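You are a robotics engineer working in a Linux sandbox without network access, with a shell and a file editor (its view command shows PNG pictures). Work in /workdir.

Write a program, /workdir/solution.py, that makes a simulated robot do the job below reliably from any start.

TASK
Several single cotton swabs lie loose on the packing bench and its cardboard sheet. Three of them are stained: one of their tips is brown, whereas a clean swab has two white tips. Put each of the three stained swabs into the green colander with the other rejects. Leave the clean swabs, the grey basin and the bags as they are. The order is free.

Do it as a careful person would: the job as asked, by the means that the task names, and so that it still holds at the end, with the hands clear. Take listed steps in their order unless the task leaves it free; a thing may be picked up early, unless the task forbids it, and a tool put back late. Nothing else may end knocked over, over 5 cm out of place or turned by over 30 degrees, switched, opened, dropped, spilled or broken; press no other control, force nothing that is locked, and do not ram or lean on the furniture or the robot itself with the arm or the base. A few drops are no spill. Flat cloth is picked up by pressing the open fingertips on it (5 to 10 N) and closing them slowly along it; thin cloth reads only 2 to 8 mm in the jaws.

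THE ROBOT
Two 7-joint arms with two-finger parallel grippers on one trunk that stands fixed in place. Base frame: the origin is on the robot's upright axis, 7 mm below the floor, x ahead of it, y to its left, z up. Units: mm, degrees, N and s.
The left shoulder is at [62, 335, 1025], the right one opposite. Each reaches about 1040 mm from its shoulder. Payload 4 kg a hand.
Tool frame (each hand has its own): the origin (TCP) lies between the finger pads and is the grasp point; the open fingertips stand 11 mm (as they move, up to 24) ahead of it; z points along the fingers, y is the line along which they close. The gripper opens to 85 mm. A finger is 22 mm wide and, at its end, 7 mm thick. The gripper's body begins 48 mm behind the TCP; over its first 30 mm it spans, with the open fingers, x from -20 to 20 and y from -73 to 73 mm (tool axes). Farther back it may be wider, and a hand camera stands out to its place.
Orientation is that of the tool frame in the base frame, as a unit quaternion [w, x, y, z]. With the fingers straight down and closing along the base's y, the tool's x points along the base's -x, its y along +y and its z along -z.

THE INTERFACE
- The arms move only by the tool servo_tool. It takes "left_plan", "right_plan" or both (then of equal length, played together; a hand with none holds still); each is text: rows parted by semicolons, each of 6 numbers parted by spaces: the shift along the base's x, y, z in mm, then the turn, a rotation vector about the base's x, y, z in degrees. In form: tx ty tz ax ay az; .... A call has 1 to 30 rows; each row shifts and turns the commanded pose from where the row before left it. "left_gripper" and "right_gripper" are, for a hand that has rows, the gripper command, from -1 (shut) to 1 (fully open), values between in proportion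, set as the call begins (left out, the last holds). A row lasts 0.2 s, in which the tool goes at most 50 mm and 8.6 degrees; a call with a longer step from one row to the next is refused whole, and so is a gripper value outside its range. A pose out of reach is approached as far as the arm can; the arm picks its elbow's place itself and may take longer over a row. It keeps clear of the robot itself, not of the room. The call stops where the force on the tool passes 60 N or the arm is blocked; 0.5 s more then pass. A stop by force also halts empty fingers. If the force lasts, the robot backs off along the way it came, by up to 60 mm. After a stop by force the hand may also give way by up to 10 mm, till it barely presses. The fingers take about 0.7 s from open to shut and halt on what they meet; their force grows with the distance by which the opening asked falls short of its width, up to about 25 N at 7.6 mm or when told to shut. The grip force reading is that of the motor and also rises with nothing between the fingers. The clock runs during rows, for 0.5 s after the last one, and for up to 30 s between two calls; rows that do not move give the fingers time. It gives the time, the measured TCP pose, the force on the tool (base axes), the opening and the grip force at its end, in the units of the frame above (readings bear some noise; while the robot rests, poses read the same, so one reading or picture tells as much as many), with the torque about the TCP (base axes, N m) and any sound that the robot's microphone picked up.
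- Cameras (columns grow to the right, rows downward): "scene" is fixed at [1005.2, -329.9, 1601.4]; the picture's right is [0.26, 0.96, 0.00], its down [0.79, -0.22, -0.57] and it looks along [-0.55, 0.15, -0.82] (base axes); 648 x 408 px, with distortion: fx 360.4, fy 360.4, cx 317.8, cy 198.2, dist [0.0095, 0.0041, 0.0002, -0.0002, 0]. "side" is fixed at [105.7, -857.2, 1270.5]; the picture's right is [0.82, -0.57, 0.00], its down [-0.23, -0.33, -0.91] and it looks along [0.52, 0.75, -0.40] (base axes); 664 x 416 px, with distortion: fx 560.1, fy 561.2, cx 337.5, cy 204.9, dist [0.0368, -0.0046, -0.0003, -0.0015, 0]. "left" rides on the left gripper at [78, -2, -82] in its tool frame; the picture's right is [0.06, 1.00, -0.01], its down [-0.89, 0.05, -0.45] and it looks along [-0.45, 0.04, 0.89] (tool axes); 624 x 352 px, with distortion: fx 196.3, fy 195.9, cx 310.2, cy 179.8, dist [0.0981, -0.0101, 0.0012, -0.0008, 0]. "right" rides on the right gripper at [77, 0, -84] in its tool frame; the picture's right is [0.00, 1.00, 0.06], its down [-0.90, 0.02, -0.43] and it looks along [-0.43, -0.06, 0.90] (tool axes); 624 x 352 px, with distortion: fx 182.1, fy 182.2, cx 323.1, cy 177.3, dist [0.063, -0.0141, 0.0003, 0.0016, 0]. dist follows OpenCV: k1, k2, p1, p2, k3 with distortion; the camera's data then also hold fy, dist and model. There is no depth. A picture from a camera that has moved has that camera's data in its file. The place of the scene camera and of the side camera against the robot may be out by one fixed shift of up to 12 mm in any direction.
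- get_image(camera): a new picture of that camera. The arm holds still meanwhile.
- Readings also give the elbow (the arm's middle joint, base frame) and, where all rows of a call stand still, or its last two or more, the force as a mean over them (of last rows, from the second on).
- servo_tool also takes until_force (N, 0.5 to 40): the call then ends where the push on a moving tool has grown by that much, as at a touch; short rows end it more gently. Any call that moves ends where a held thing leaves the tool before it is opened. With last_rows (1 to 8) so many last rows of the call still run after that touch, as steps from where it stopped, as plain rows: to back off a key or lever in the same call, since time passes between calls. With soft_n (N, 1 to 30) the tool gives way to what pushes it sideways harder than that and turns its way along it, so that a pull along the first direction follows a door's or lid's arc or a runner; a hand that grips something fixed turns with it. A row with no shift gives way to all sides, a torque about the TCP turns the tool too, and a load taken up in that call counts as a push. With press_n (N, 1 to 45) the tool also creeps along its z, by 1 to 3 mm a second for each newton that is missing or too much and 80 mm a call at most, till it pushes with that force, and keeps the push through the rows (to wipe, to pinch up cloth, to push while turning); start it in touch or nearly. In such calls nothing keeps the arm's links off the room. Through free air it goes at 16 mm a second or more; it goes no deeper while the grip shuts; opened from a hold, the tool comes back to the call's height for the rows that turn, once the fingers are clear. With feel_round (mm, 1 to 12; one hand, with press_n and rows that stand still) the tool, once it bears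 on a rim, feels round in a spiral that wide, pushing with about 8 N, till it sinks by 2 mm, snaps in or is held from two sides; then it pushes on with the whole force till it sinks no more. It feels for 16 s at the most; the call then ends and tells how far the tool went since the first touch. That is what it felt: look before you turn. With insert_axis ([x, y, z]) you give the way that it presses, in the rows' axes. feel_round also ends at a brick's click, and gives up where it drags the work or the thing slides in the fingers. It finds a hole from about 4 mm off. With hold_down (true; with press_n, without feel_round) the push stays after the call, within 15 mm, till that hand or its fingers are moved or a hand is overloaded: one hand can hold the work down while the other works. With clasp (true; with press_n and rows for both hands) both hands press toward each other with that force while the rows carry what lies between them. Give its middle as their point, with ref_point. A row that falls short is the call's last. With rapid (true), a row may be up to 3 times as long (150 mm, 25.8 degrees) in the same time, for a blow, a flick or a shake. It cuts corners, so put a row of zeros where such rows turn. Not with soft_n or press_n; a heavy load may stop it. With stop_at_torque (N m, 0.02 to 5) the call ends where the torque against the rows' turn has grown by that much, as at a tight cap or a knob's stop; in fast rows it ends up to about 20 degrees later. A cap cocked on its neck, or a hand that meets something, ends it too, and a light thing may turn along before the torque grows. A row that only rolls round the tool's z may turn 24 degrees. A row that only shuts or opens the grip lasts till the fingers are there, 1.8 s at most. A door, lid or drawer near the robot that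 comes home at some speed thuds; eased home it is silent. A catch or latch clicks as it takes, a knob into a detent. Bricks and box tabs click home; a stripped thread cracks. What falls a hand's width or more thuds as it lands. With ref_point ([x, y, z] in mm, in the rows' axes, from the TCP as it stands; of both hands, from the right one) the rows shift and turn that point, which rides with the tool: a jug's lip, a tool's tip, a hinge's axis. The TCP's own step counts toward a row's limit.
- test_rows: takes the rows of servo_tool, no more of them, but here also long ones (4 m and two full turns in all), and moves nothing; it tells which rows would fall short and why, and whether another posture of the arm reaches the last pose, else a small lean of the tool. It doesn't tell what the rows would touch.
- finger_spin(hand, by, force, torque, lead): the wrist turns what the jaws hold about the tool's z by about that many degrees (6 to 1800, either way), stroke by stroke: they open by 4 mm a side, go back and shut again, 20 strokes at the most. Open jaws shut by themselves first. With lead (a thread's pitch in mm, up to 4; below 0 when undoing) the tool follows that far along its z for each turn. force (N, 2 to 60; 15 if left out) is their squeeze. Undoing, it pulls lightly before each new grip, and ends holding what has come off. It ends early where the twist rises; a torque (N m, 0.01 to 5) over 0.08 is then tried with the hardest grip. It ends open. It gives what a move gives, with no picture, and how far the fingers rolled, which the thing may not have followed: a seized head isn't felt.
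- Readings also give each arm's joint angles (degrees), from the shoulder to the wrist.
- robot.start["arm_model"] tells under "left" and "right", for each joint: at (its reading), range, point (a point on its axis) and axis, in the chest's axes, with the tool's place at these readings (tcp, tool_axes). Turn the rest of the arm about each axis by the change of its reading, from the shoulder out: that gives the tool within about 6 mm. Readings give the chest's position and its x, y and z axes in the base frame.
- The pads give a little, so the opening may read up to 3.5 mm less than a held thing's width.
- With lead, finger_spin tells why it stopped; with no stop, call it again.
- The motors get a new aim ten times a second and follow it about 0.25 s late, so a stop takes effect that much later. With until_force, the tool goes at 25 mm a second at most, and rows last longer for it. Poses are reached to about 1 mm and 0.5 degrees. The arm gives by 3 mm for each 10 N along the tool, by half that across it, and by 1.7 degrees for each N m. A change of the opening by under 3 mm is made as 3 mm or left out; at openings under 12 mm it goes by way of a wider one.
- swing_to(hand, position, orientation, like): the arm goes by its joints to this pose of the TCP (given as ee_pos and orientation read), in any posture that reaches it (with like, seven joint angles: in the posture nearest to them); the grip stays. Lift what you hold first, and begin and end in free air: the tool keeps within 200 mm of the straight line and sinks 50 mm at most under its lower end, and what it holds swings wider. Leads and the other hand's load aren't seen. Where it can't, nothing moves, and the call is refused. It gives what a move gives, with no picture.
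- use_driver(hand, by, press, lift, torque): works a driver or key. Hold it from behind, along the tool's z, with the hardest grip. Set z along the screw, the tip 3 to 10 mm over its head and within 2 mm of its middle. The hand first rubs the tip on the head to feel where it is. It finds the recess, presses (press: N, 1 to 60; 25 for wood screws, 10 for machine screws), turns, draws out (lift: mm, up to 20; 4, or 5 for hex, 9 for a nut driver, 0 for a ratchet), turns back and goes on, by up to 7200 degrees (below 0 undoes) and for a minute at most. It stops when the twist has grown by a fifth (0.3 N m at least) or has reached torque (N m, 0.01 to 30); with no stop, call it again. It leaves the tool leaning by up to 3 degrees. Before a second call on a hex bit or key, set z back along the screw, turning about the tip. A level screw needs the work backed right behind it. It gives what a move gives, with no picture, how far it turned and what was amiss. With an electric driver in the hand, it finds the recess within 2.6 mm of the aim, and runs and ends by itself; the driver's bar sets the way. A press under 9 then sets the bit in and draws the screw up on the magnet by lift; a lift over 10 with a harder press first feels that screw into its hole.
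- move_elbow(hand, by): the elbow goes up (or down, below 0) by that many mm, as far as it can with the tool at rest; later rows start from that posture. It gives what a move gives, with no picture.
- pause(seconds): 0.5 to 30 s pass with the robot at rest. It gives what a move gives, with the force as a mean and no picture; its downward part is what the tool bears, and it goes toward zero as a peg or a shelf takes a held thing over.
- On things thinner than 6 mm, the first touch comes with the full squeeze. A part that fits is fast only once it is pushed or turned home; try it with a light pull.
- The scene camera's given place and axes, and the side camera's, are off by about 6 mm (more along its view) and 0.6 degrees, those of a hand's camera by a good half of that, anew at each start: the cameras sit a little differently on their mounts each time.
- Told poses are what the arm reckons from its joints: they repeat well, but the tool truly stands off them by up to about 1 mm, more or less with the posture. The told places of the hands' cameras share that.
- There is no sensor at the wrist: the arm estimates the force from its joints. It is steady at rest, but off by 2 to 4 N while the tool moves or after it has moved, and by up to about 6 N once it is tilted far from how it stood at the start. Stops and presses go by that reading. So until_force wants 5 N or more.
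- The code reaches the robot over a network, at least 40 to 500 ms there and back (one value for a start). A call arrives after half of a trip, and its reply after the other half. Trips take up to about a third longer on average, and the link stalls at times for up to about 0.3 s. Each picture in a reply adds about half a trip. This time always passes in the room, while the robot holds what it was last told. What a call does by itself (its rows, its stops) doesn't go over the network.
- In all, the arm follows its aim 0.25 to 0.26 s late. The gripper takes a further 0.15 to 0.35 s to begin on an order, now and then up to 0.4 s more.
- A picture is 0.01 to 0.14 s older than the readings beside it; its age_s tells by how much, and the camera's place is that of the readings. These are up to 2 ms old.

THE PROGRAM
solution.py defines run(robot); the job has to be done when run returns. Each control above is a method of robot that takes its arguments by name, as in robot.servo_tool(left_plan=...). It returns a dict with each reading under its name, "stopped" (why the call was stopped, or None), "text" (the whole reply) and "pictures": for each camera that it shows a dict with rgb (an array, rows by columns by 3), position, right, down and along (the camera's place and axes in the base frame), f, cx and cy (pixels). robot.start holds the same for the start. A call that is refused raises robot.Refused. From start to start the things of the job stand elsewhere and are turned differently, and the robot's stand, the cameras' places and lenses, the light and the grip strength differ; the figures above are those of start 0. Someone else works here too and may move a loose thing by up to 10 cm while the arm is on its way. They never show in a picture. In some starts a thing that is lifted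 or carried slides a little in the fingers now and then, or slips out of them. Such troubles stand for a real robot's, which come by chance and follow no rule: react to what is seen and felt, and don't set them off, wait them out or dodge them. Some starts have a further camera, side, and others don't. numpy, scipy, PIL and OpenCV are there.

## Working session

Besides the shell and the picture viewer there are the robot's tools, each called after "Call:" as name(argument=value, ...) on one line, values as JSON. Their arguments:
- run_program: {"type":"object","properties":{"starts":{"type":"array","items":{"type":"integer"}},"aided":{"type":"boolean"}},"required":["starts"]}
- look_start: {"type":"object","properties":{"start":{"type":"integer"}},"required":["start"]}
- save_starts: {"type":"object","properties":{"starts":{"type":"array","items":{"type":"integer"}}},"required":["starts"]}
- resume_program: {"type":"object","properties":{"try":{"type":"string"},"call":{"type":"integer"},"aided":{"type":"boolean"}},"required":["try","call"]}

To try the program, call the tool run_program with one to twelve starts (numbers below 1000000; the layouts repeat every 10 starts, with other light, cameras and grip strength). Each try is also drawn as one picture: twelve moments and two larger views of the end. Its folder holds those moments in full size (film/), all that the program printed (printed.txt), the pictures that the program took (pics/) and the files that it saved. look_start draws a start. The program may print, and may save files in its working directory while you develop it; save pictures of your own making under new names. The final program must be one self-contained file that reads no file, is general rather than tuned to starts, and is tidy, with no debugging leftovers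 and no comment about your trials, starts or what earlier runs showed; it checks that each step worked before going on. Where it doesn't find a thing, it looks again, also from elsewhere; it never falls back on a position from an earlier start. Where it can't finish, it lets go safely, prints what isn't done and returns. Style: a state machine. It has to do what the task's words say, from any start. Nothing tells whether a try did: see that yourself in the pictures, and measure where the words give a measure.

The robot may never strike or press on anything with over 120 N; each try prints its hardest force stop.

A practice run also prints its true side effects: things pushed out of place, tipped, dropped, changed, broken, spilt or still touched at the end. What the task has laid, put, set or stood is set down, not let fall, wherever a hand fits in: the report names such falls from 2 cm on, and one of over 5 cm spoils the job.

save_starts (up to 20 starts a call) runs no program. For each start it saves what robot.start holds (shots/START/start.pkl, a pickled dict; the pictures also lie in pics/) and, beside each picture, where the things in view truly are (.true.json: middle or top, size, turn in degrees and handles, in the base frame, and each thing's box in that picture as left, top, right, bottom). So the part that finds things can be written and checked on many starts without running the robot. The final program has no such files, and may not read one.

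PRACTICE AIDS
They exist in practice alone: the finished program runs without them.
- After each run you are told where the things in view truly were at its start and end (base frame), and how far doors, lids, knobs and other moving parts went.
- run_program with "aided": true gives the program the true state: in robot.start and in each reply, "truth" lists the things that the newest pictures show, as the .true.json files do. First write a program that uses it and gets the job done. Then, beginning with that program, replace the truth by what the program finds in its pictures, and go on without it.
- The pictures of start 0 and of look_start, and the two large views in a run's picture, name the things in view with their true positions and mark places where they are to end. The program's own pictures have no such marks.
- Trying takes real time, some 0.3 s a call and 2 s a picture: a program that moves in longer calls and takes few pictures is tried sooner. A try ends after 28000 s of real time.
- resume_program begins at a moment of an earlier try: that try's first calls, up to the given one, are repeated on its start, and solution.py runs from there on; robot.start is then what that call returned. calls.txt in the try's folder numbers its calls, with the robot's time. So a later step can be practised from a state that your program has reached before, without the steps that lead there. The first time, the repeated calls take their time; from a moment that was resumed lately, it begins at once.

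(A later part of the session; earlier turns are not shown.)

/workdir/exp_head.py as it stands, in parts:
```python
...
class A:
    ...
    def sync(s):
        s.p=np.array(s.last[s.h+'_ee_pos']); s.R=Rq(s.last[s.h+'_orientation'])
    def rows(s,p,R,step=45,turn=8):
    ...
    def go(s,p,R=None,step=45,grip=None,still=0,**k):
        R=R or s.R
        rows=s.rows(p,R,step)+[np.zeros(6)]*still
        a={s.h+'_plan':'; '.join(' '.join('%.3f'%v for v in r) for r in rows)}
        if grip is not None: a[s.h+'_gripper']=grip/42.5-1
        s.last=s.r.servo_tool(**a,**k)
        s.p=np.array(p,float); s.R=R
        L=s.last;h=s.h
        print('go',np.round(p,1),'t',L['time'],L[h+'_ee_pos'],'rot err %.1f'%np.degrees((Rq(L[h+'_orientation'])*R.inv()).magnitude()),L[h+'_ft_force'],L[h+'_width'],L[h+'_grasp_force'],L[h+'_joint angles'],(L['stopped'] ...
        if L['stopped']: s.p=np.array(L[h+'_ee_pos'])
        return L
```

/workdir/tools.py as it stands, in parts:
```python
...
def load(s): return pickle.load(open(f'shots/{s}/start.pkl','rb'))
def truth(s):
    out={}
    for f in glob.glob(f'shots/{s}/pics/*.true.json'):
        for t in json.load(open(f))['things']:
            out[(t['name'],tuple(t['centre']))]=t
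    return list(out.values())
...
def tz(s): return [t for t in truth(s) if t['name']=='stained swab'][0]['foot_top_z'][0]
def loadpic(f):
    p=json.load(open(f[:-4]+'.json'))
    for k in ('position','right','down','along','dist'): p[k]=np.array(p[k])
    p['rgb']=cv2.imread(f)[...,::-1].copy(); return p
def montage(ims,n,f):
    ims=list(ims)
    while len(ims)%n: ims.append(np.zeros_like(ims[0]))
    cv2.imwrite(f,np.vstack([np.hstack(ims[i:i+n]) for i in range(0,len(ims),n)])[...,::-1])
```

View /workdir/m.png

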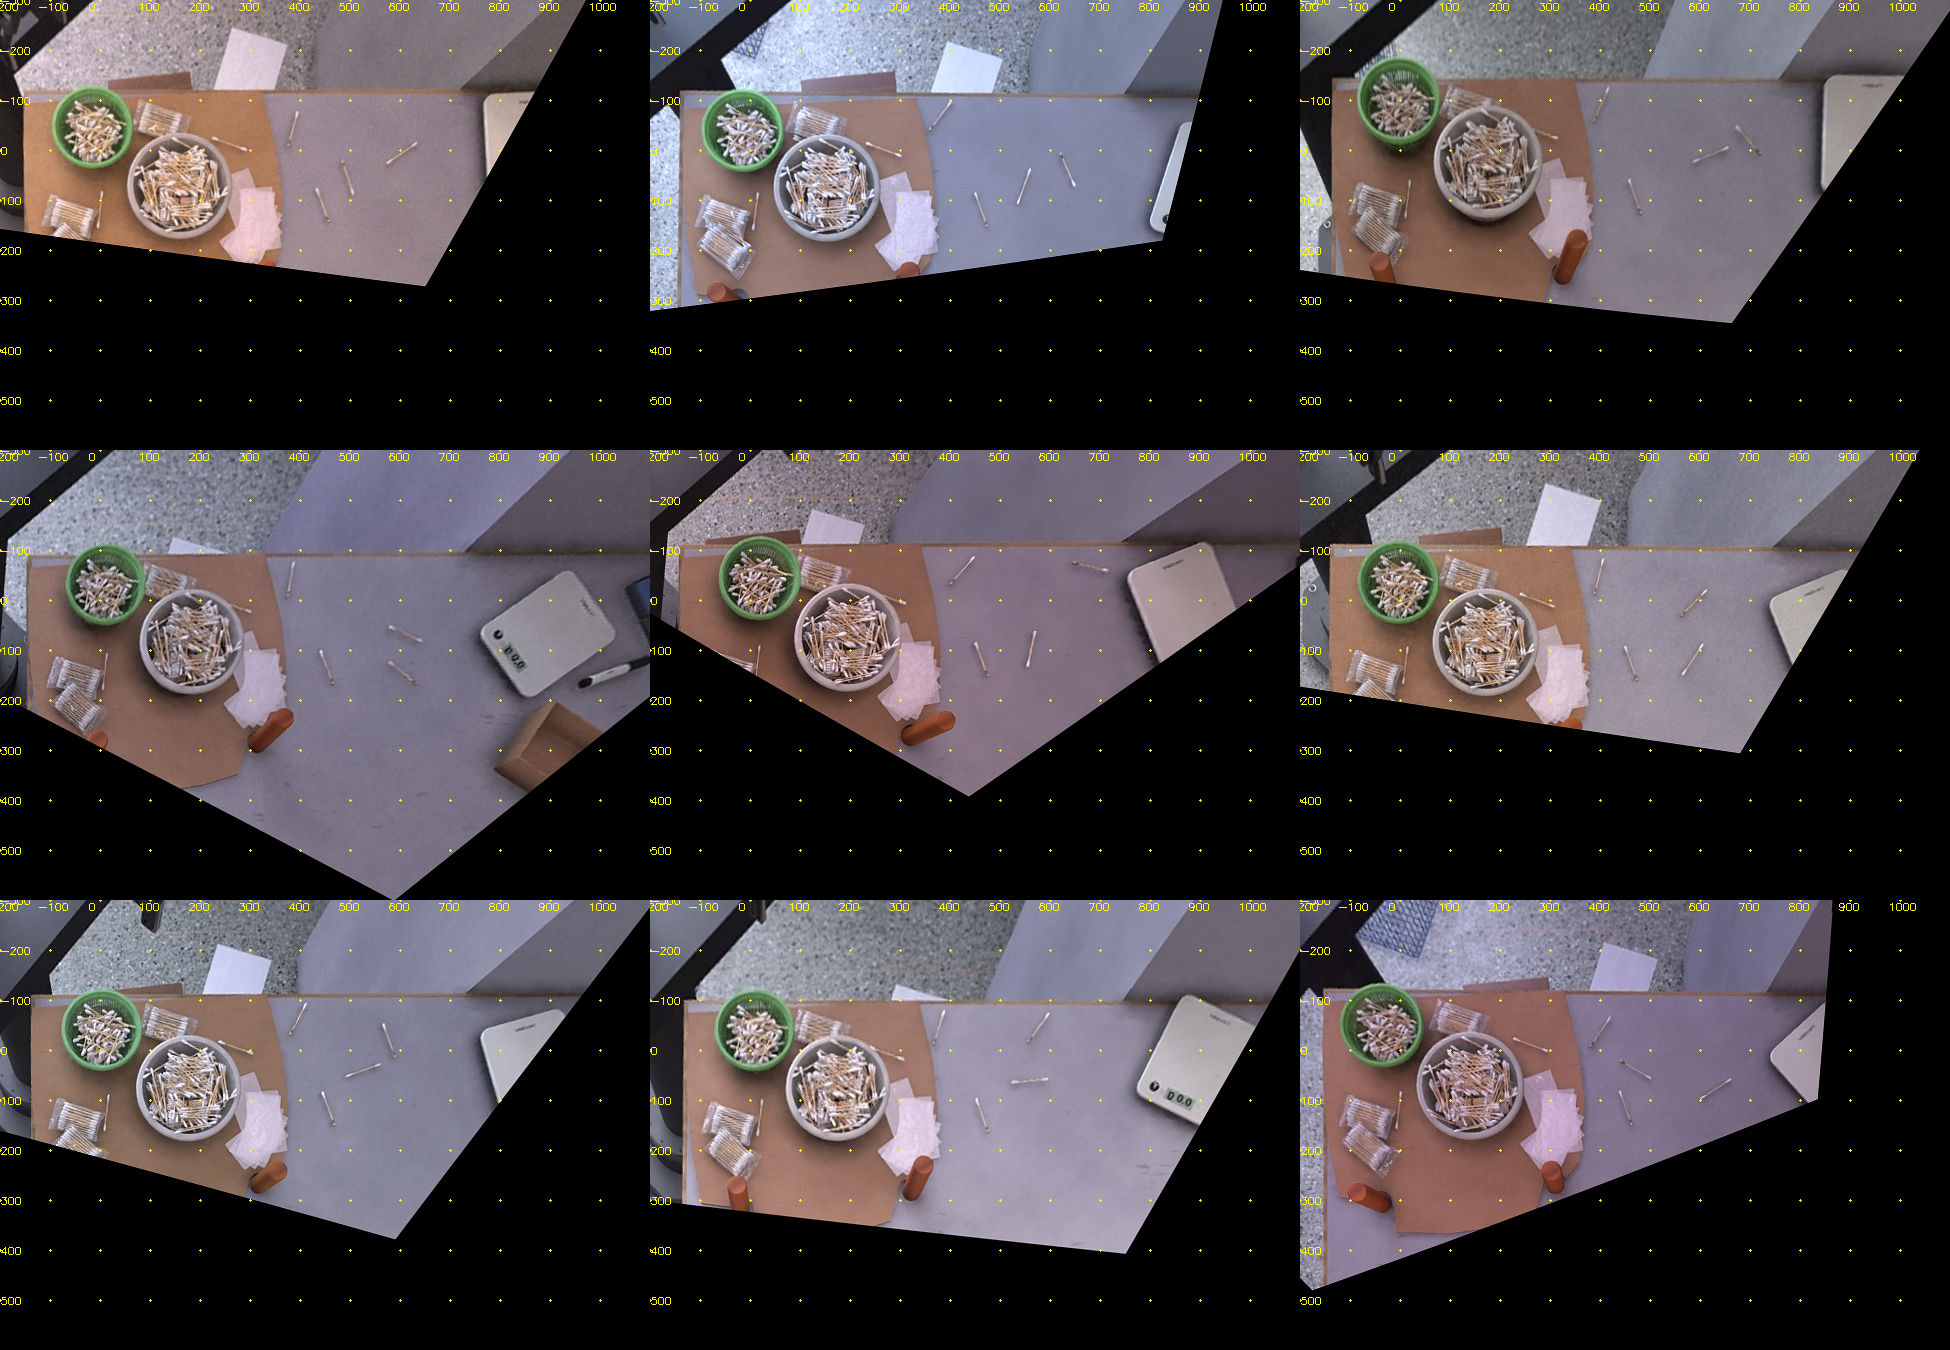

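View /workdir/m2.png

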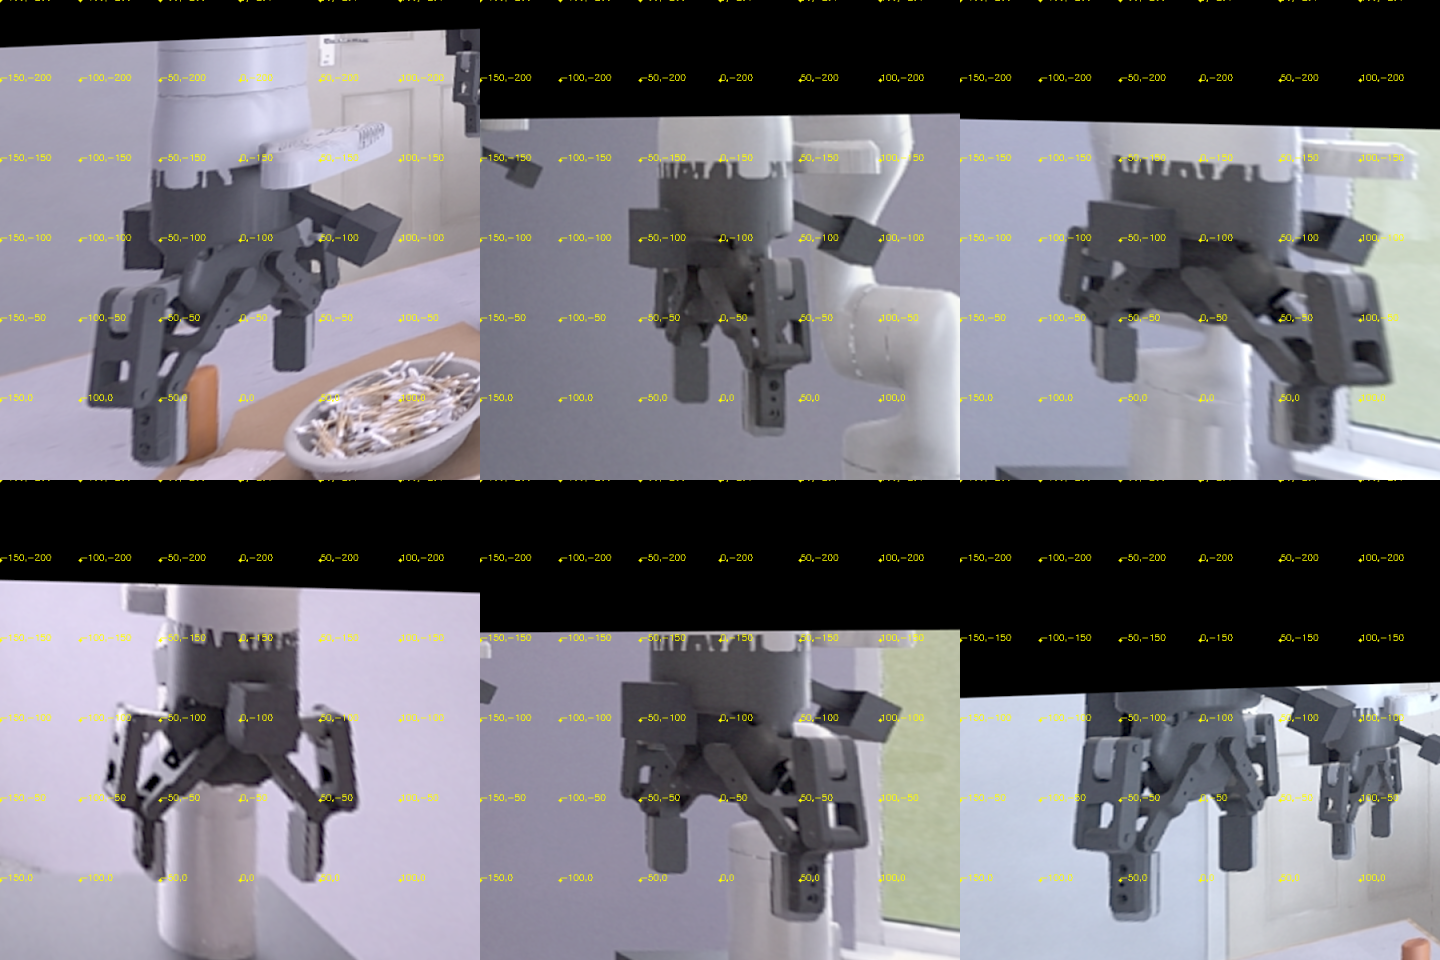

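```bash
cd /workdir && mkdir -p src && cat > src/a_head.py <<'E'
"""Put the three stained cotton swabs into the green colander.

The right hand's camera maps the bench and sorts the loose swabs by their tips.
Each stained one is checked from close by, pinched off the bench at the height
found by touch, carried low round the basin and laid on the heap of rejects.
Lengths are in mm and angles in degrees, in the base frame.
"""
from dataclasses import dataclass, field, replace
from itertools import combinations, product

import cv2
import numpy as np
from scipy import ndimage
from scipy.spatial.transform import Rotation

STAINED_COUNT = 3
SWAB_HALF = 37.0        # half the length of a swab
SWAB_TIP = 30.5         # from its middle to the middle of a cotton tip
SWAB_RADIUS = 2.5       # of a tip: the stick lies this high over the bench
COLANDER_RADIUS = 76.0  # nominal sizes, to begin the measuring with
COLANDER_HEIGHT = 58.0
BASIN_RADIUS = 105.0
BASIN_HEIGHT = 72.0     # with the swabs heaped in it
POST_RADIUS = 20.0

FINGERTIP = 24.0        # the nearly shut fingertips stand this far ahead of the TCP
FINGER_HALF = 11.0      # half the width of a finger
FINGER_THICK = 7.5
UP = np.array([0.0, 0.0, 1.0])


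def heading(yaw):
    """The level unit vector at this angle from the base's x."""
    return np.array([np.cos(np.radians(yaw)), np.sin(np.radians(yaw)), 0.0])


def bearing(vector):
    return float(np.degrees(np.arctan2(vector[1], vector[0])))


def wrap(angle, period=360.0):
    return (angle + period / 2) % period - period / 2


def apart(a, b):
    """Level distance between points."""
    return np.linalg.norm(np.asarray(a)[..., :2] - np.asarray(b)[..., :2], axis=-1)


def at_height(point, z):
    return np.array([point[0], point[1], z], float)


def level_grid(middle, half, step):
    """A square of points round the middle, at its height; rows run along x."""
    span = np.arange(-half, half + step / 2, step)
    x, y = np.meshgrid(span, span, indexing="ij")
    return middle + np.stack([x, y, np.zeros_like(x)], -1)


E
cat > src/b_vision.py <<'E'
# ---------------------------------------------------------------- pictures

class View:
    """A picture whose log colours can be read at points of the room."""

    def __init__(self, picture):
        self.eye = np.asarray(picture["position"], float)
        self.axes = np.array([picture[k] for k in ("right", "down", "along")], float)
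        self.focal = np.array([picture["f"], picture.get("fy", picture["f"])])
        self.centre = np.array([picture["cx"], picture["cy"]])
        self.distortion = picture.get("dist", np.zeros(5))
        self.colour = np.log(np.asarray(picture["rgb"], np.float32) + 8)
        self.clear = np.ones(self.colour.shape[:2], np.uint8)

    def pixels(self, points):
        local = (points - self.eye) @ self.axes.T
        depth = np.maximum(local[..., 2], 1.0)
        x, y = local[..., 0] / depth, local[..., 1] / depth
        k1, k2, p1, p2, k3 = self.distortion
        r2 = np.minimum(x * x + y * y, 4.5)
        radial = 1 + r2 * (k1 + r2 * (k2 + r2 * k3))
        bent = np.stack([x * radial + 2 * p1 * x * y + p2 * (r2 + 2 * x * x),
                         y * radial + 2 * p2 * x * y + p1 * (r2 + 2 * y * y)], -1)
        pixels = bent * self.focal + self.centre
        pixels[(r2 >= 4.5) | (depth <= 1.0)] = -100.0
        return pixels.astype(np.float32)

    def read(self, points, image=None, mode=cv2.INTER_CUBIC, border=cv2.BORDER_REPLICATE):
        """The values of an image (the colours, if left out) where the points show."""
        image = self.colour if image is None else image
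        where = self.pixels(points).reshape(len(points), -1, 2)
        values = cv2.remap(image, where, None, mode, borderMode=border)
        return values.reshape(points.shape[:-1] + image.shape[2:])

    def marked(self, points, mask):
        """Which points show on the mask, with no finger in front of them."""
        mask = mask.astype(np.uint8) & self.clear
        return self.read(points, mask, cv2.INTER_NEAREST, cv2.BORDER_CONSTANT) > 0

    def sees(self, points):
        return self.marked(points, self.clear)

    def hide(self, corners):
        """Mark what lies behind a convex body as unseen."""
        outline = cv2.convexHull(self.pixels(corners)).round().astype(np.int32)
        cv2.fillConvexPoly(self.clear, outline, 0)

    def tint(self, weights):
        """A blend of the log colours, less the cast of the whole picture."""
        blend = cv2.GaussianBlur(self.colour, (0, 0), 0.8) @ np.float32(weights)
        return blend - np.percentile(blend[self.clear > 0], 30)

    def footprint(self, z, step, spread=1.5):
        """A grid over the part of a level plane that the picture shows well."""
        foot, half = at_height(self.eye, z), spread * (self.eye[2] - z)
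        coarse = level_grid(foot, half, 10.0)
        shown = coarse[self.sees(coarse) & (apart(coarse, foot) < half)]
        low, high = shown.min(0) - 10, shown.max(0) + 10
        x, y = np.mgrid[low[0]:high[0]:step, low[1]:high[1]:step]
        return np.stack([x, y, np.full_like(x, z)], -1)


def along_sight(eye, point, z):
    """Where the line of sight through the point meets the height z."""
    return eye + (point - eye) * (z - eye[2]) / (point[2] - eye[2])


def crossing(sights):
    """The point nearest to lines of sight (eye, point), and by how much it misses them."""
    ways = [(point - eye) / np.linalg.norm(point - eye) for eye, point in sights]
    across = [np.eye(3) - np.outer(way, way) for way in ways]
    pull = sum(a @ eye for a, (eye, _) in zip(across, sights))
    point = np.linalg.lstsq(sum(across), pull, rcond=None)[0]
    return point, max(np.linalg.norm(a @ (point - eye)) for a, (eye, _) in zip(across, sights))


# ---------------------------------------------------------------- swabs

@dataclass(eq=False)
class Swab:
    middle: np.ndarray
    yaw: float          # toward its whiter tip
    eye: np.ndarray     # where it was seen from
    fit: float          # how well it matches the shape of a swab
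    stained: bool
    plain: bool         # the brown tip stands out, and nothing lies against the swab
    info: dict = None  #DEV

    def line(self, count=15):
        return self.middle + np.linspace(-SWAB_HALF, SWAB_HALF, count)[:, None] * heading(self.yaw)

    def matches(self, other, slack=7.0):
        """Whether both are sightings of one swab that has not moved."""
        shift = other.middle - self.middle
        return (abs(shift @ heading(self.yaw + 90)) < slack and abs(shift @ heading(self.yaw)) < 30
                and abs(wrap(other.yaw - self.yaw, 180)) < 15)


def strip(view, middle, yaw, half_length, half_width):
    """Colours on a 1 mm grid laid along a line; rows run along it."""
    s, t = np.mgrid[-half_length:half_length + 1, -half_width:half_width + 1]
    return view.read(middle + s[..., None] * heading(yaw) + t[..., None] * heading(yaw + 90))


def standing_out(colours):
    """How far each line of a strip differs from both its flanks; a mere step gives zero."""
    smooth = cv2.blur(colours, (3, 3))
    left, line, right = smooth[:, 1:-13], smooth[:, 7:-7], smooth[:, 13:-1]
    return line - np.clip(line, np.minimum(left, right), np.maximum(left, right))


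def woodiness(contrast):
    """A wooden stick is redder than its ground, and yellower than a grey one."""
    return contrast[..., 0] + 0.6 * np.maximum(-contrast[..., 2], 0)


def align_swab(view, middle, yaw, turns, slide):
    """The best match near a guess of a stick with a white tip: (fit, middle, yaw)."""
    def mean(signal, first, last):
        total = np.cumsum(signal, 0)
        rows = np.arange(2 * slide + 1) + 50
        return (total[rows + last] - total[rows + first - 1]) / (last - first + 1)

    best = (-np.inf, middle, yaw)
    for turn in turns:
        seen = standing_out(strip(view, middle, yaw + turn, slide + 50, 11))
        for way, contrast in ((yaw + turn, seen), (yaw + turn + 180, seen[::-1, ::-1])):
            wood, white = woodiness(contrast), contrast.min(-1)
            body = np.minimum(np.abs(contrast).max(-1), 0.25)
            stick = np.min([mean(wood, s, s + 10) for s in (-21, -10, 0, 11)], 0)
            fit = (2 * stick + mean(wood, -22, 22) + mean(white, 25, 36) - mean(body, 38, 46)
                   + mean(body, -36, -25) - mean(body, -46, -38))
            i, j = np.unravel_index(fit.argmax(), fit.shape)
            if fit[i, j] > best[0]:
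                place = middle + (i - slide) * heading(way) + (j - 4) * heading(way + 90)
                best = (float(fit[i, j]), place, wrap(way))
    return best


def measure_swab(view, middle, yaw, slide=24):
    """The swab that lies about here, if the picture shows the whole of one."""
    fit, middle, yaw = align_swab(view, middle, yaw, (-8, -4, 0, 4, 8), slide)
    if fit < 0.15:
        return None
    fit, middle, yaw = align_swab(view, middle, yaw, (-2, -1, 0, 1, 2), 3)
    if not view.sees(middle + np.outer([-38, -27, 27, 38], heading(yaw))).all():
        return None
    colours = strip(view, middle, yaw, 52, 11)
    contrast = standing_out(colours)[:, 4]
    s = np.arange(-52, 53)
    on_stick, on_white, on_other = abs(s) <= 20, abs(s - SWAB_TIP) <= 3.5, abs(s + SWAB_TIP - 2) <= 3.5
    stick, white, other = (colours[on, 10:13].mean((0, 1)) for on in (on_stick, on_white, on_other))
    wood = np.percentile(woodiness(contrast[on_stick]), 15)
    shine = contrast[on_white].min(-1).mean()
    overrun = max(np.median(woodiness(contrast[s * end >= 42])) for end in (-1, 1))
    tan = (stick - white) @ [1, 0, -1]
    flanks = [colours[10:-10, side, 1] for side in (slice(0, 6), slice(17, 23))]
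    clutter = [np.median(np.abs(f - ndimage.median_filter(f, (15, 5))).max(1)) for f in flanks]
    info = dict(wood=wood, shine=shine, over=overrun, tan=tan, c0=min(clutter), c1=max(clutter), dB=white[2] - other[2], dR=stick[0] - other[0], yel=(other - white) @ [1, 0, -1], rg=(other - white) @ [1, -1, 0], out=-contrast[on_other, 2].mean())  #DEV
    if wood < 0.035 or shine < 0.025 or tan < 0.05 or overrun > 0.8 * wood or min(clutter) > 0.09:
        return None
    brown = other - white
    stained = (brown[2] < -0.3 and other[0] < stick[0] - 0.06
               and 0.12 < brown[0] - brown[2] < 1.0 and brown[0] > brown[1])
    plain = stained and contrast[on_other, 2].mean() < -0.12 and max(clutter) < 0.07
    return Swab(middle, yaw, view.eye, fit, bool(stained), bool(plain), info)


def find_swabs(view, z, allowed):
    """The single swabs that a picture shows on a top at height z, where allowed(points) holds."""
    grid = view.footprint(z + SWAB_RADIUS, 1.5)
    wood = view.read(grid, view.colour @ np.float32([1, 0, -0.4]))
    x, y = np.mgrid[-16:17, -16:17] * 1.5
    yaws, answers = np.arange(0, 180, 10), []
    for yaw in yaws:
        c, s, _ = heading(yaw)
        along, across = x * c + y * s, (y * c - x * s) / 2.0
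        kernel = (1 - across ** 2) * np.exp(-across ** 2 / 2 - (along / 19) ** 6)
        kernel = (kernel - kernel.mean()) / kernel[kernel > 0].sum()
        answers.append(cv2.filter2D(wood, -1, kernel))
    ridge, turned = np.max(answers, 0), np.argmax(answers, 0)
    ridge *= view.sees(grid) & allowed(grid)
    peaks = np.argwhere((ridge > 0.025) & (ridge == ndimage.maximum_filter(ridge, 7)))
    peaks = sorted(map(tuple, peaks), key=lambda peak: -ridge[peak])[:90]
    found = filter(None, (measure_swab(view, grid[peak], yaws[turned[peak]]) for peak in peaks))
    swabs = []
    for swab in sorted(found, key=lambda swab: -swab.fit):
        if allowed(swab.middle) and not any(known.matches(swab, 3.5) for known in swabs):
            swabs.append(swab)
    return swabs


E
cat > build.py <<'E'
import glob,sys,re
parts=[open(f).read() for f in sorted(glob.glob('src/[a-f]_*.py'))]
src=''.join(parts)
open('dev.py','w').write(src)
clean='\n'.join(l for l in src.split('\n') if '#DEV' not in l).replace(', info)',')')
open('final.py','w').write(clean.rstrip()+'\n')
E
cat > t1.py <<'E'
from tools import *
import time, dev as S
def show(f,p,z,T,allowed):
    v=S.View(p); v.clear=(cv2.dilate((cv2.blur(p['rgb'],(5,5)).max(-1)<60).astype(np.uint8),np.ones((7,7)))==0).astype(np.uint8)
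    t=time.time(); sw=S.find_swabs(v,z,allowed); print(f,'%.2fs'%(time.time()-t))
    for s in sw:
        d=min(T,key=lambda t:S.apart(s.middle,t['centre'])); e=(s.middle-d['centre'])[:2]
        print('   ',s.middle[:2].round(),'%4d'%s.yaw,'ST' if s.stained else '  ','PL' if s.plain else '  ','%.2f'%s.fit,' '.join(f'{k} {x:.2f}' for k,x in s.info.items()),e.round(1) if np.linalg.norm(e)<25 else '')
def allow(s):
    c=[t for t in truth(s) if t['name']=='colander'][0]; u=S.heading(c['yaw']); v=S.heading(c['yaw']+90); o=np.array(c['centre'])
    return lambda P:(S.apart(P,o)>76)&(S.apart(P,o+150*u+105*v)>100)&((P-o)@u>-145)&((P-o)@v>-110)
if __name__=='__main__':
    for s,fs in [(1,sorted(glob.glob('runs/004_start1/pics/*right.png'))[1:7]),(3,[f'runs/003_start3/pics/{n:03d}_right.png' for n in (5,11,18,26,45,64,71)])]:
        T=[t for t in truth(s) if t['name']=='stained swab']
        for f in fs: show(f,loadpic(f),tz(s),T,allow(s))
E
python3 build.py && python3 t1.py
```

```text
runs/004_start1/pics/005_right.png 1.29s
    [ 774. -331.]   60       1.11 wood 0.19 shine 0.34 over 0.00 tan 0.12 c0 0.01 c1 0.02 dB 0.04 dR -0.15 yel -0.01 rg 0.00 out -0.31 
    [470. 102.] -134       0.84 wood 0.11 shine 0.35 over 0.00 tan 0.28 c0 0.02 c1 0.04 dB 0.20 dR -0.03 yel 0.04 rg 0.03 out -0.40 
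    [ 806. -417.]   17 ST PL 0.78 wood 0.14 shine 0.23 over 0.00 tan 0.15 c0 0.02 c1 0.02 dB 0.55 dR 0.25 yel 0.14 rg 0.09 out 0.19 [1.1 6.3]
    [ 561. -299.] -103       0.75 wood 0.14 shine 0.25 over 0.00 tan 0.09 c0 0.01 c1 0.01 dB 0.43 dR 0.21 yel 0.08 rg 0.06 out 0.12 [-0.6  1.9]
    [ 754. -238.] -158       0.65 wood 0.10 shine 0.21 over 0.01 tan 0.09 c0 0.01 c1 0.01 dB 0.45 dR 0.21 yel 0.10 rg 0.06 out 0.20 [-2.2  3.9]
runs/004_start1/pics/008_right.png 1.01s
    [ 561. -298.] -103 ST PL 1.20 wood 0.23 shine 0.36 over 0.00 tan 0.15 c0 0.02 c1 0.02 dB 0.57 dR 0.22 yel 0.15 rg 0.09 out 0.13 [-0.8  3.1]
    [662.  15.]  -63       1.15 wood 0.10 shine 0.46 over 0.00 tan 0.15 c0 0.07 c1 0.18 dB 0.46 dR 0.16 yel 0.10 rg 0.04 out -0.02 
    [473. 103.]   50       1.09 wood 0.16 shine 0.36 over 0.00 tan 0.26 c0 0.02 c1 0.07 dB 0.20 dR -0.00 yel 0.06 rg 0.03 out -0.41 
    [ 544. -170.]  -30       0.87 wood 0.11 shine 0.40 over 0.00 tan 0.28 c0 0.02 c1 0.02 dB 0.25 dR -0.04 yel 0.04 rg 0.04 out -0.39 
    [ 753. -236.] -157 ST PL 0.84 wood 0.12 shine 0.30 over 0.00 tan 0.16 c0 0.01 c1 0.02 dB 0.74 dR 0.33 yel 0.16 rg 0.09 out 0.35 [-3.3  5.7]
runs/004_start1/pics/010_right.png 0.93s
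    [ 774. -332.] -118       1.16 wood 0.19 shine 0.33 over 0.00 tan 0.10 c0 0.02 c1 0.03 dB 0.01 dR -0.20 yel -0.01 rg -0.00 out -0.28 
    [ 479. -114.]  -20       1.10 wood 0.27 shine 0.06 over 0.16 tan 0.18 c0 0.07 c1 0.09 dB -0.10 dR -0.24 yel 0.01 rg -0.02 out -0.10 
    [470. 101.] -132       0.94 wood 0.11 shine 0.40 over 0.00 tan 0.29 c0 0.02 c1 0.03 dB -0.01 dR -0.21 yel 0.00 rg 0.00 out -0.71 
    [ 755. -238.] -156 ST PL 0.80 wood 0.13 shine 0.26 over -0.00 tan 0.14 c0 0.01 c1 0.02 dB 0.60 dR 0.24 yel 0.13 rg 0.08 out 0.25 [-1.1  4.3]
runs/004_start1/pics/012_right.png 0.87s
    [ 774. -333.]   61       1.25 wood 0.22 shine 0.36 over 0.00 tan 0.12 c0 0.02 c1 0.02 dB 0.03 dR -0.18 yel 0.01 rg 0.00 out -0.32 
    [514. 104.]  -50       0.92 wood 0.07 shine 0.64 over 0.00 tan 0.08 c0 0.05 c1 0.14 dB 0.23 dR -0.09 yel 0.10 rg 0.05 out -0.20 
    [ 804. -418.]   16 ST PL 0.89 wood 0.15 shine 0.33 over 0.00 tan 0.17 c0 0.01 c1 0.02 dB 0.78 dR 0.34 yel 0.18 rg 0.09 out 0.33 [-0.5  4.6]
    [ 754. -240.] -160       0.81 wood 0.11 shine 0.30 over 0.00 tan 0.11 c0 0.01 c1 0.02 dB 0.60 dR 0.29 yel 0.11 rg 0.08 out 0.27 [-1.8  2.3]
    [ 563. -297.]   85       0.47 wood 0.05 shine 0.23 over 0.00 tan 0.10 c0 0.03 c1 0.04 dB 0.13 dR 0.23 yel -0.02 rg -0.00 out 0.16 [0.6 4.2]
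runs/004_start1/pics/015_right.png 0.88s
    [ 560. -300.] -104 ST    1.09 wood 0.16 shine 0.44 over 0.00 tan 0.13 c0 0.03 c1 0.17 dB 0.81 dR 0.41 yel 0.20 rg 0.11 out 0.36 [-2.3  0.9]
    [ 773. -334.] -120       0.88 wood 0.12 shine 0.29 over 0.00 tan 0.09 c0 0.01 c1 0.02 dB 0.02 dR -0.16 yel -0.01 rg -0.01 out -0.22 
    [ 805. -419.]   18       0.82 wood 0.13 shine 0.28 over 0.00 tan 0.11 c0 0.02 c1 0.02 dB 0.63 dR 0.34 yel 0.08 rg 0.06 out 0.25 [-0.3  3.7]
runs/004_start1/pics/017_right.png 0.90s
    [ 773. -331.] -120       1.08 wood 0.16 shine 0.36 over 0.00 tan 0.11 c0 0.01 c1 0.02 dB 0.03 dR -0.17 yel -0.01 rg 0.01 out -0.31 
    [625.  87.]  -68       0.93 wood 0.21 shine 0.29 over 0.07 tan 0.07 c0 0.06 c1 0.11 dB 0.22 dR 0.05 yel 0.02 rg 0.01 out 0.07 
    [ 804. -416.]   18 ST PL 0.86 wood 0.15 shine 0.29 over 0.00 tan 0.15 c0 0.01 c1 0.02 dB 0.64 dR 0.29 yel 0.14 rg 0.08 out 0.21 [-0.9  6.6]
    [ 561. -299.] -103       0.82 wood 0.11 shine 0.29 over 0.00 tan 0.11 c0 0.02 c1 0.02 dB 0.62 dR 0.31 yel 0.11 rg 0.08 out 0.22 [-1.4  2. ]
    [ 753. -238.] -159       0.75 wood 0.12 shine 0.23 over 0.00 tan 0.11 c0 0.01 c1 0.01 dB 0.55 dR 0.29 yel 0.10 rg 0.07 out 0.29 [-3.1  3.9]
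runs/003_start3/pics/005_right.png 1.00s
    [ 590. -182.]  -31       1.59 wood 0.29 shine 0.61 over 0.00 tan 0.28 c0 0.03 c1 0.03 dB 0.18 dR -0.09 yel 0.00 rg 0.02 out -0.79 
    [522. 109.]   47       1.39 wood 0.26 shine 0.52 over 0.00 tan 0.32 c0 0.03 c1 0.05 dB 0.15 dR -0.14 yel 0.08 rg 0.04 out -0.77 
    [ 860. -417.]  154       1.18 wood 0.19 shine 0.43 over -0.00 tan 0.12 c0 0.02 c1 0.02 dB 0.10 dR -0.17 yel 0.00 rg 0.01 out -0.33 
    [ 623. -311.] -130 ST PL 1.17 wood 0.17 shine 0.46 over 0.00 tan 0.11 c0 0.02 c1 0.02 dB 0.76 dR 0.34 yel 0.16 rg 0.11 out 0.25 [ 0.3 -3.4]
    [ 809. -249.] -160 ST PL 1.00 wood 0.17 shine 0.34 over 0.00 tan 0.14 c0 0.02 c1 0.02 dB 0.73 dR 0.37 yel 0.19 rg 0.11 out 0.35 [ 4.6 -0.4]
runs/003_start3/pics/011_right.png 0.64s
    [ 908. -360.]  171 ST PL 1.32 wood 0.22 shine 0.44 over 0.00 tan 0.22 c0 0.03 c1 0.03 dB 0.86 dR 0.35 yel 0.30 rg 0.14 out 0.34 [-4.2 -1.9]
runs/003_start3/pics/018_right.png 0.33s
    [ 907. -360.]  171 ST PL 1.63 wood 0.33 shine 0.50 over 0.00 tan 0.28 c0 0.03 c1 0.04 dB 0.74 dR 0.13 yel 0.37 rg 0.18 out 0.23 [-5.4 -1.7]
runs/003_start3/pics/026_right.png 0.98s
    [ 715. -141.] -154       2.63 wood 0.65 shine 0.59 over 0.25 tan 0.05 c0 0.05 c1 0.46 dB -0.09 dR -0.02 yel -0.02 rg -0.01 out -0.48 
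    [529.  98.] -132       1.68 wood 0.30 shine 0.64 over 0.00 tan 0.33 c0 0.03 c1 0.06 dB 0.29 dR -0.03 yel 0.12 rg 0.06 out -0.59 
    [ 605. -199.]  -30       1.50 wood 0.30 shine 0.54 over 0.00 tan 0.33 c0 0.03 c1 0.04 dB 0.30 dR -0.03 yel 0.11 rg 0.05 out -0.67 
runs/003_start3/pics/045_right.png 0.33s
    [ 803. -252.] -160 ST PL 1.55 wood 0.37 shine 0.38 over 0.00 tan 0.28 c0 0.04 c1 0.04 dB 0.89 dR 0.33 yel 0.44 rg 0.19 out 0.36 [-1.4 -3.5]
runs/003_start3/pics/064_right.png 0.47s
    [ 590. -177.]  -30       1.78 wood 0.38 shine 0.63 over 0.00 tan 0.31 c0 0.03 c1 0.03 dB 0.18 dR -0.08 yel 0.08 rg 0.04 out -0.87 
    [ 624. -311.] -130 ST PL 1.43 wood 0.28 shine 0.46 over 0.00 tan 0.24 c0 0.03 c1 0.03 dB 0.79 dR 0.33 yel 0.35 rg 0.17 out 0.27 [ 1.4 -2.9]
runs/003_start3/pics/071_right.png 0.28s
    [ 622. -313.] -130 ST PL 1.94 wood 0.42 shine 0.52 over 0.00 tan 0.31 c0 0.04 c1 0.05 dB 0.84 dR 0.21 yel 0.40 rg 0.18 out 0.21 [-0.7 -5.5]
```

```bash
cd /workdir && cat > src/c_room.py <<'E'
# ---------------------------------------------------------------- the bench and what stands on it

@dataclass
class Drum:
    """An upright round thing."""
    top: np.ndarray     # the middle of its top
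    radius: float

    def gap(self, points):
        return np.hypot(np.maximum(apart(points, self.top) - self.radius, 0),
                        np.maximum(points[..., 2] - self.top[2], 0))


@dataclass
class Edge:
    """A level line with the bench on its left."""
    point: np.ndarray
    yaw: float

    def inside(self, points):
        return (points - self.point) @ heading(self.yaw + 90)


@dataclass
class Room:
    bench: float        # height of the top, as the hand's camera sees it
    colander: Drum
    basin: Drum = None
    wall: Edge = None   # begins at its point and runs on along the bench
    posts: list = field(default_factory=list)
    edges: list = field(default_factory=list)

    def bowls(self):
        return [bowl for bowl in (self.colander, self.basin) if bowl]

    def open_bench(self, points):
        """Where a loose swab can lie."""
        tests = [apart(points, bowl.top) > bowl.radius - 8 for bowl in self.bowls()]
        return np.all(tests + [edge.inside(points) > -10 for edge in self.edges], 0)

    def things_gap(self, points):
        return min(drum.gap(points).min() for drum in self.bowls() + self.posts)

    def wall_gap(self, points):
        if self.wall is None:
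            return np.inf
        before = (self.wall.point - points) @ heading(self.wall.yaw)
        return np.hypot(np.maximum(before, 0), np.maximum(self.wall.inside(points), 0)).min()


def mosaic(views, points, images):
    """The mean of the images over the views that see each point, and how many views do."""
    seen = np.array([view.sees(points) for view in views])
    values = np.array([view.read(points, image, cv2.INTER_LINEAR) for view, image in zip(views, images)])
    return ((values * seen).sum(0) / np.maximum(seen.sum(0), 1)).astype(np.float32), seen.sum(0)


def peak_of(scores):
    return np.unravel_index(scores.argmax(), scores.shape)


def find_rim(view, z):
    """The colander's rim, as it appears on the level plane at height z."""
    green = (view.tint([-0.5, 1, -0.5]) > 0.24) & (view.colour[..., 1] > view.colour[..., 0] + 0.05)
    coarse = view.footprint(z, 4.0, spread=1.8)
    amount = cv2.blur(view.marked(coarse, green).astype(np.float32), (39, 39), borderType=cv2.BORDER_CONSTANT)
    grid = level_grid(coarse[peak_of(amount)], 150, 1.0)
    votes = (2 * view.marked(grid, green) - view.sees(grid)).astype(np.float32)
    distance = np.hypot(*np.mgrid[-100:101, -100:101])
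    best, rim = 0.45, None
    for radius in np.arange(0.82, 1.2, 0.01) * COLANDER_RADIUS:
        offset = (radius - distance) / 2.5
        kernel = offset * np.exp(-offset ** 2 / 2)
        scores = cv2.filter2D(votes, -1, kernel / np.abs(kernel).sum(), borderType=cv2.BORDER_CONSTANT)
        if scores.max() > best:
            best, rim = scores.max(), Drum(grid[peak_of(scores)], radius)
    if rim: rim.score = best  #DEV
    return rim


def find_colander(views, z):
    """The colander from crossing lines of sight, or else from its apparent size."""
    rims = [(view.eye, rim) for view in views if (rim := find_rim(view, z))]
    steep = [(eye, rim) for eye, rim in rims if apart(eye, rim.top) < 0.9 * (eye[2] - z)]
    rims = steep or rims
    if not rims:
        return None
    if max(apart(eye, rims[0][0]) for eye, _ in rims) > 100:
        top, miss = crossing([(eye, rim.top) for eye, rim in rims])
        radius = np.median([rim.radius * (eye[2] - top[2]) / (eye[2] - z) for eye, rim in rims])
        if miss < 5 and abs(radius / COLANDER_RADIUS - 1) < 0.1:
            return Drum(top, radius)
    eye, rim = min(rims, key=lambda sighting: apart(sighting[0], sighting[1].top))
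    return Drum(eye + (rim.top - eye) * COLANDER_RADIUS / rim.radius, COLANDER_RADIUS)


def find_edges(views, middle):
    """The two wooden edges that meet at the bench's corner before the robot, the right one first."""
    step, half = 3.0, 900
    warmth, count = mosaic(views, level_grid(middle, half, step), [view.tint([1, 0, -1]) for view in views])
    warmth[count == 0] = np.nan
    span = np.arange(-half, half + 1, step)

    def best_line(yaws):
        lines = []
        for yaw in yaws:
            turn = cv2.getRotationMatrix2D((half / step, half / step), -float(yaw), 1.0)
            turned = cv2.warpAffine(warmth, turn, warmth.shape, borderValue=np.nan)
            rise = np.clip(np.nan_to_num(turned[:, 3:] - turned[:, :-3]), -0.3, 0.3)
            length = np.where(span[:-3] < 0, rise.sum(0) * step / 0.3, 0)
            lines.append((length.max(), yaw, span[length.argmax()] + 1.5 * step))
        length, yaw, offset = max(lines)
        print('edge', length, yaw, offset)  #DEV
        return Edge(middle + offset * heading(yaw + 90), yaw) if length > 150 else None

    right = best_line(np.arange(-75, -15, 0.5))
    left = right and best_line(right.yaw - 90 + np.arange(-2, 2.1, 0.5))
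    return [edge for edge in (right, left) if edge]


def find_wall(views, edge):
    """The wall behind the bench's edge, by the upright corner where it begins."""
    places = np.arange(300, 1100, 3.0)
    feet = edge.point + places[:, None] * heading(edge.yaw)
    best, start = 0.04, places[0]   # with no corner seen, keep off the whole edge
    for outward in range(-6, 19, 4):
        lines = feet[:, None] - outward * heading(edge.yaw + 90) + np.arange(15, 150, 5)[:, None] * UP
        steps = []
        for view in views:
            side = np.cross(lines - view.eye, UP)
            side *= 5 / np.linalg.norm(side, axis=-1, keepdims=True)
            seen = view.sees(lines + side) & view.sees(lines - side)
            step = np.clip((view.read(lines + side) - view.read(lines - side)).mean(-1), -0.2, 0.2)
            steps.append((step * seen).sum(1) / np.maximum(seen.sum(1), 8))
        strength = np.abs(np.sum(steps, 0))
        if strength.max() > best:
            best, start = strength.max(), places[strength.argmax()]
    print('wall', best, start)  #DEV
    return Edge(edge.point + start * heading(edge.yaw), edge.yaw)


def find_basin(views, room):
    """The basin, as the one wide round patch that is full of sticks and tips."""
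    step = 4.0
    grid = level_grid(at_height(room.colander.top, room.bench + 0.75 * BASIN_HEIGHT), 500, step)
    busy = []
    for view in views:
        blue = view.colour[..., 2]
        detail = np.abs(cv2.GaussianBlur(blue, (0, 0), 0.8) - cv2.GaussianBlur(blue, (0, 0), 2.5))
        busy.append(np.minimum(cv2.GaussianBlur(detail, (0, 0), 2) / 0.08, 1))
    filled = mosaic(views, grid, busy)[0] * room.open_bench(grid)
    disc = np.hypot(*np.mgrid[-26:27, -26:27]) * step <= BASIN_RADIUS - 5
    scores = cv2.filter2D(filled, -1, disc / disc.sum(), borderType=cv2.BORDER_CONSTANT)
    print('basin', scores.max())  #DEV
    if scores.max() < 0.4:
        return None
    return Drum(at_height(grid[peak_of(scores)], room.bench + BASIN_HEIGHT), BASIN_RADIUS)


def find_posts(views, room):
    """The orange bench dogs: upright lines that are orange in every view."""
    oranges = []
    for view in views:
        red, green, blue = np.moveaxis(view.colour, -1, 0)
        oranges.append(((view.tint([1, 0, -1]) > 0.95) & (red > green + 0.4) & (red > blue)).astype(np.float32))
    grid = level_grid(at_height(room.colander.top, room.bench), 700, 5.0)
    layers = [mosaic(views, grid + height * UP, oranges) for height in (20, 45, 70)]
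    solid = np.all([(share > 0.7) & (count >= 2) for share, count in layers], 0) & room.open_bench(grid)
    labels, number = ndimage.label(solid)
    posts, heights = [], np.arange(70, 200, 4.0)
    for label in range(1, number + 1):
        cells = grid[labels == label]
        if 12 <= len(cells) <= 150:
            share, _ = mosaic(views, cells.mean(0) + heights[:, None] * UP, oranges)
            posts.append(Drum(cells.mean(0) + heights[np.argmax(np.append(share[:-1], 0) < 0.7)] * UP, POST_RADIUS))
    return posts


def map_room(views, rough):
    """Measure the bench and the things on it, beginning from a rough idea of the colander."""
    colander = find_colander(views, rough.top[2]) or rough
    room = Room(colander.top[2] - COLANDER_HEIGHT, colander)
    room.edges = find_edges(views, at_height(colander.top, room.bench))
    room.wall = find_wall(views, room.edges[0]) if room.edges else None
    room.basin = find_basin(views, room)
    room.posts = find_posts(views, room)
    return room


def loose_swabs(view, room):
    """The swabs that a picture shows on the open bench, not those in the bowls."""
    def allowed(points):
        beside = [apart(along_sight(view.eye, bowl.top, room.bench), points)
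                  > (bowl.radius - 8) * (view.eye[2] - room.bench) / (view.eye[2] - bowl.top[2])
                  for bowl in room.bowls()]
        return room.open_bench(points) & np.all(beside, 0)

    return find_swabs(view, room.bench, allowed)


def bench_height(sightings, guess):
    """The bench's height from swabs that were seen from two places."""
    heights = []
    for a, b in combinations(sightings, 2):
        if apart(a.eye, b.eye) > 120 and a.matches(b, 20):
            point, miss = crossing([(a.eye, a.middle), (b.eye, b.middle)])
            if miss < 3:
                heights.append(point[2] - SWAB_RADIUS)
    return float(np.median(heights)) if len(heights) >= 3 else guess


def stained_ones(sightings):
    """One sighting of each swab that mostly looks stained, the surest first."""
    groups = []
    for swab in sorted(sightings, key=lambda swab: (not swab.plain, not swab.stained, -swab.fit)):
        group = next((group for group in groups if group[0].matches(swab)), None)
        if group is None:
            groups.append([swab])
        else:
            group.append(swab)
    return [group[0] for group in groups if group[0].plain or np.mean([s.stained for s in group]) > 0.3]


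def ground_marks(view, swab):
    """Points near a swab where a finger would land on something: other swabs, edges, steps."""
    grid = level_grid(swab.middle, 50, 1.0)
    smooth = cv2.GaussianBlur(view.read(grid), (0, 0), 1.2)
    slope = np.hypot(*np.gradient(smooth, axis=(0, 1))).max(-1)
    shift = grid - swab.middle
    itself = (abs(shift @ heading(swab.yaw + 90)) < 7) & (abs(shift @ heading(swab.yaw)) < SWAB_HALF + 6)
    seen = ndimage.binary_erosion(view.sees(grid), iterations=5, border_value=1)
    return grid[(slope > 0.04) & seen & ~itself]


E
cat > src/d_arm.py <<'E'
# ---------------------------------------------------------------- the arm

WRIST = 310.0           # from the TCP back to the wrist's middle
STRETCH = (290.0, 724.0)  # how near to and far from the shoulder the wrist may be
HAND_BOXES = [          # tool frame: x from, x to, half width along y, z from, z to
    (-11, 11, 19, -20, 24),     # fingers
    (-19, 19, 46, -50, -20),    # their links
    (-20, 20, 69, -100, -50),   # knuckles
    (-58, 44, 40, -140, -80),   # body
    (44, 107, 25, -118, -78),   # camera
    (44, 107, 47, -165, -140),  # wrist sensor
    (-47, 47, 47, -340, -140),  # wrist
]


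def box_points(x0, x1, y0, y1, z0, z1, step):
    spans = [np.linspace(a, b, int(np.ceil(abs(b - a) / step)) + 1) for a, b in ((x0, x1), (y0, y1), (z0, z1))]
    return np.array(list(product(*spans)))


HAND_POINTS = np.vstack([box_points(x0, x1, -y, y, z0, z1, 25) for x0, x1, y, z0, z1 in HAND_BOXES])


@dataclass(frozen=True, eq=False)
class Pose:
    """A pose of the hand in which the fingers close along a level line."""
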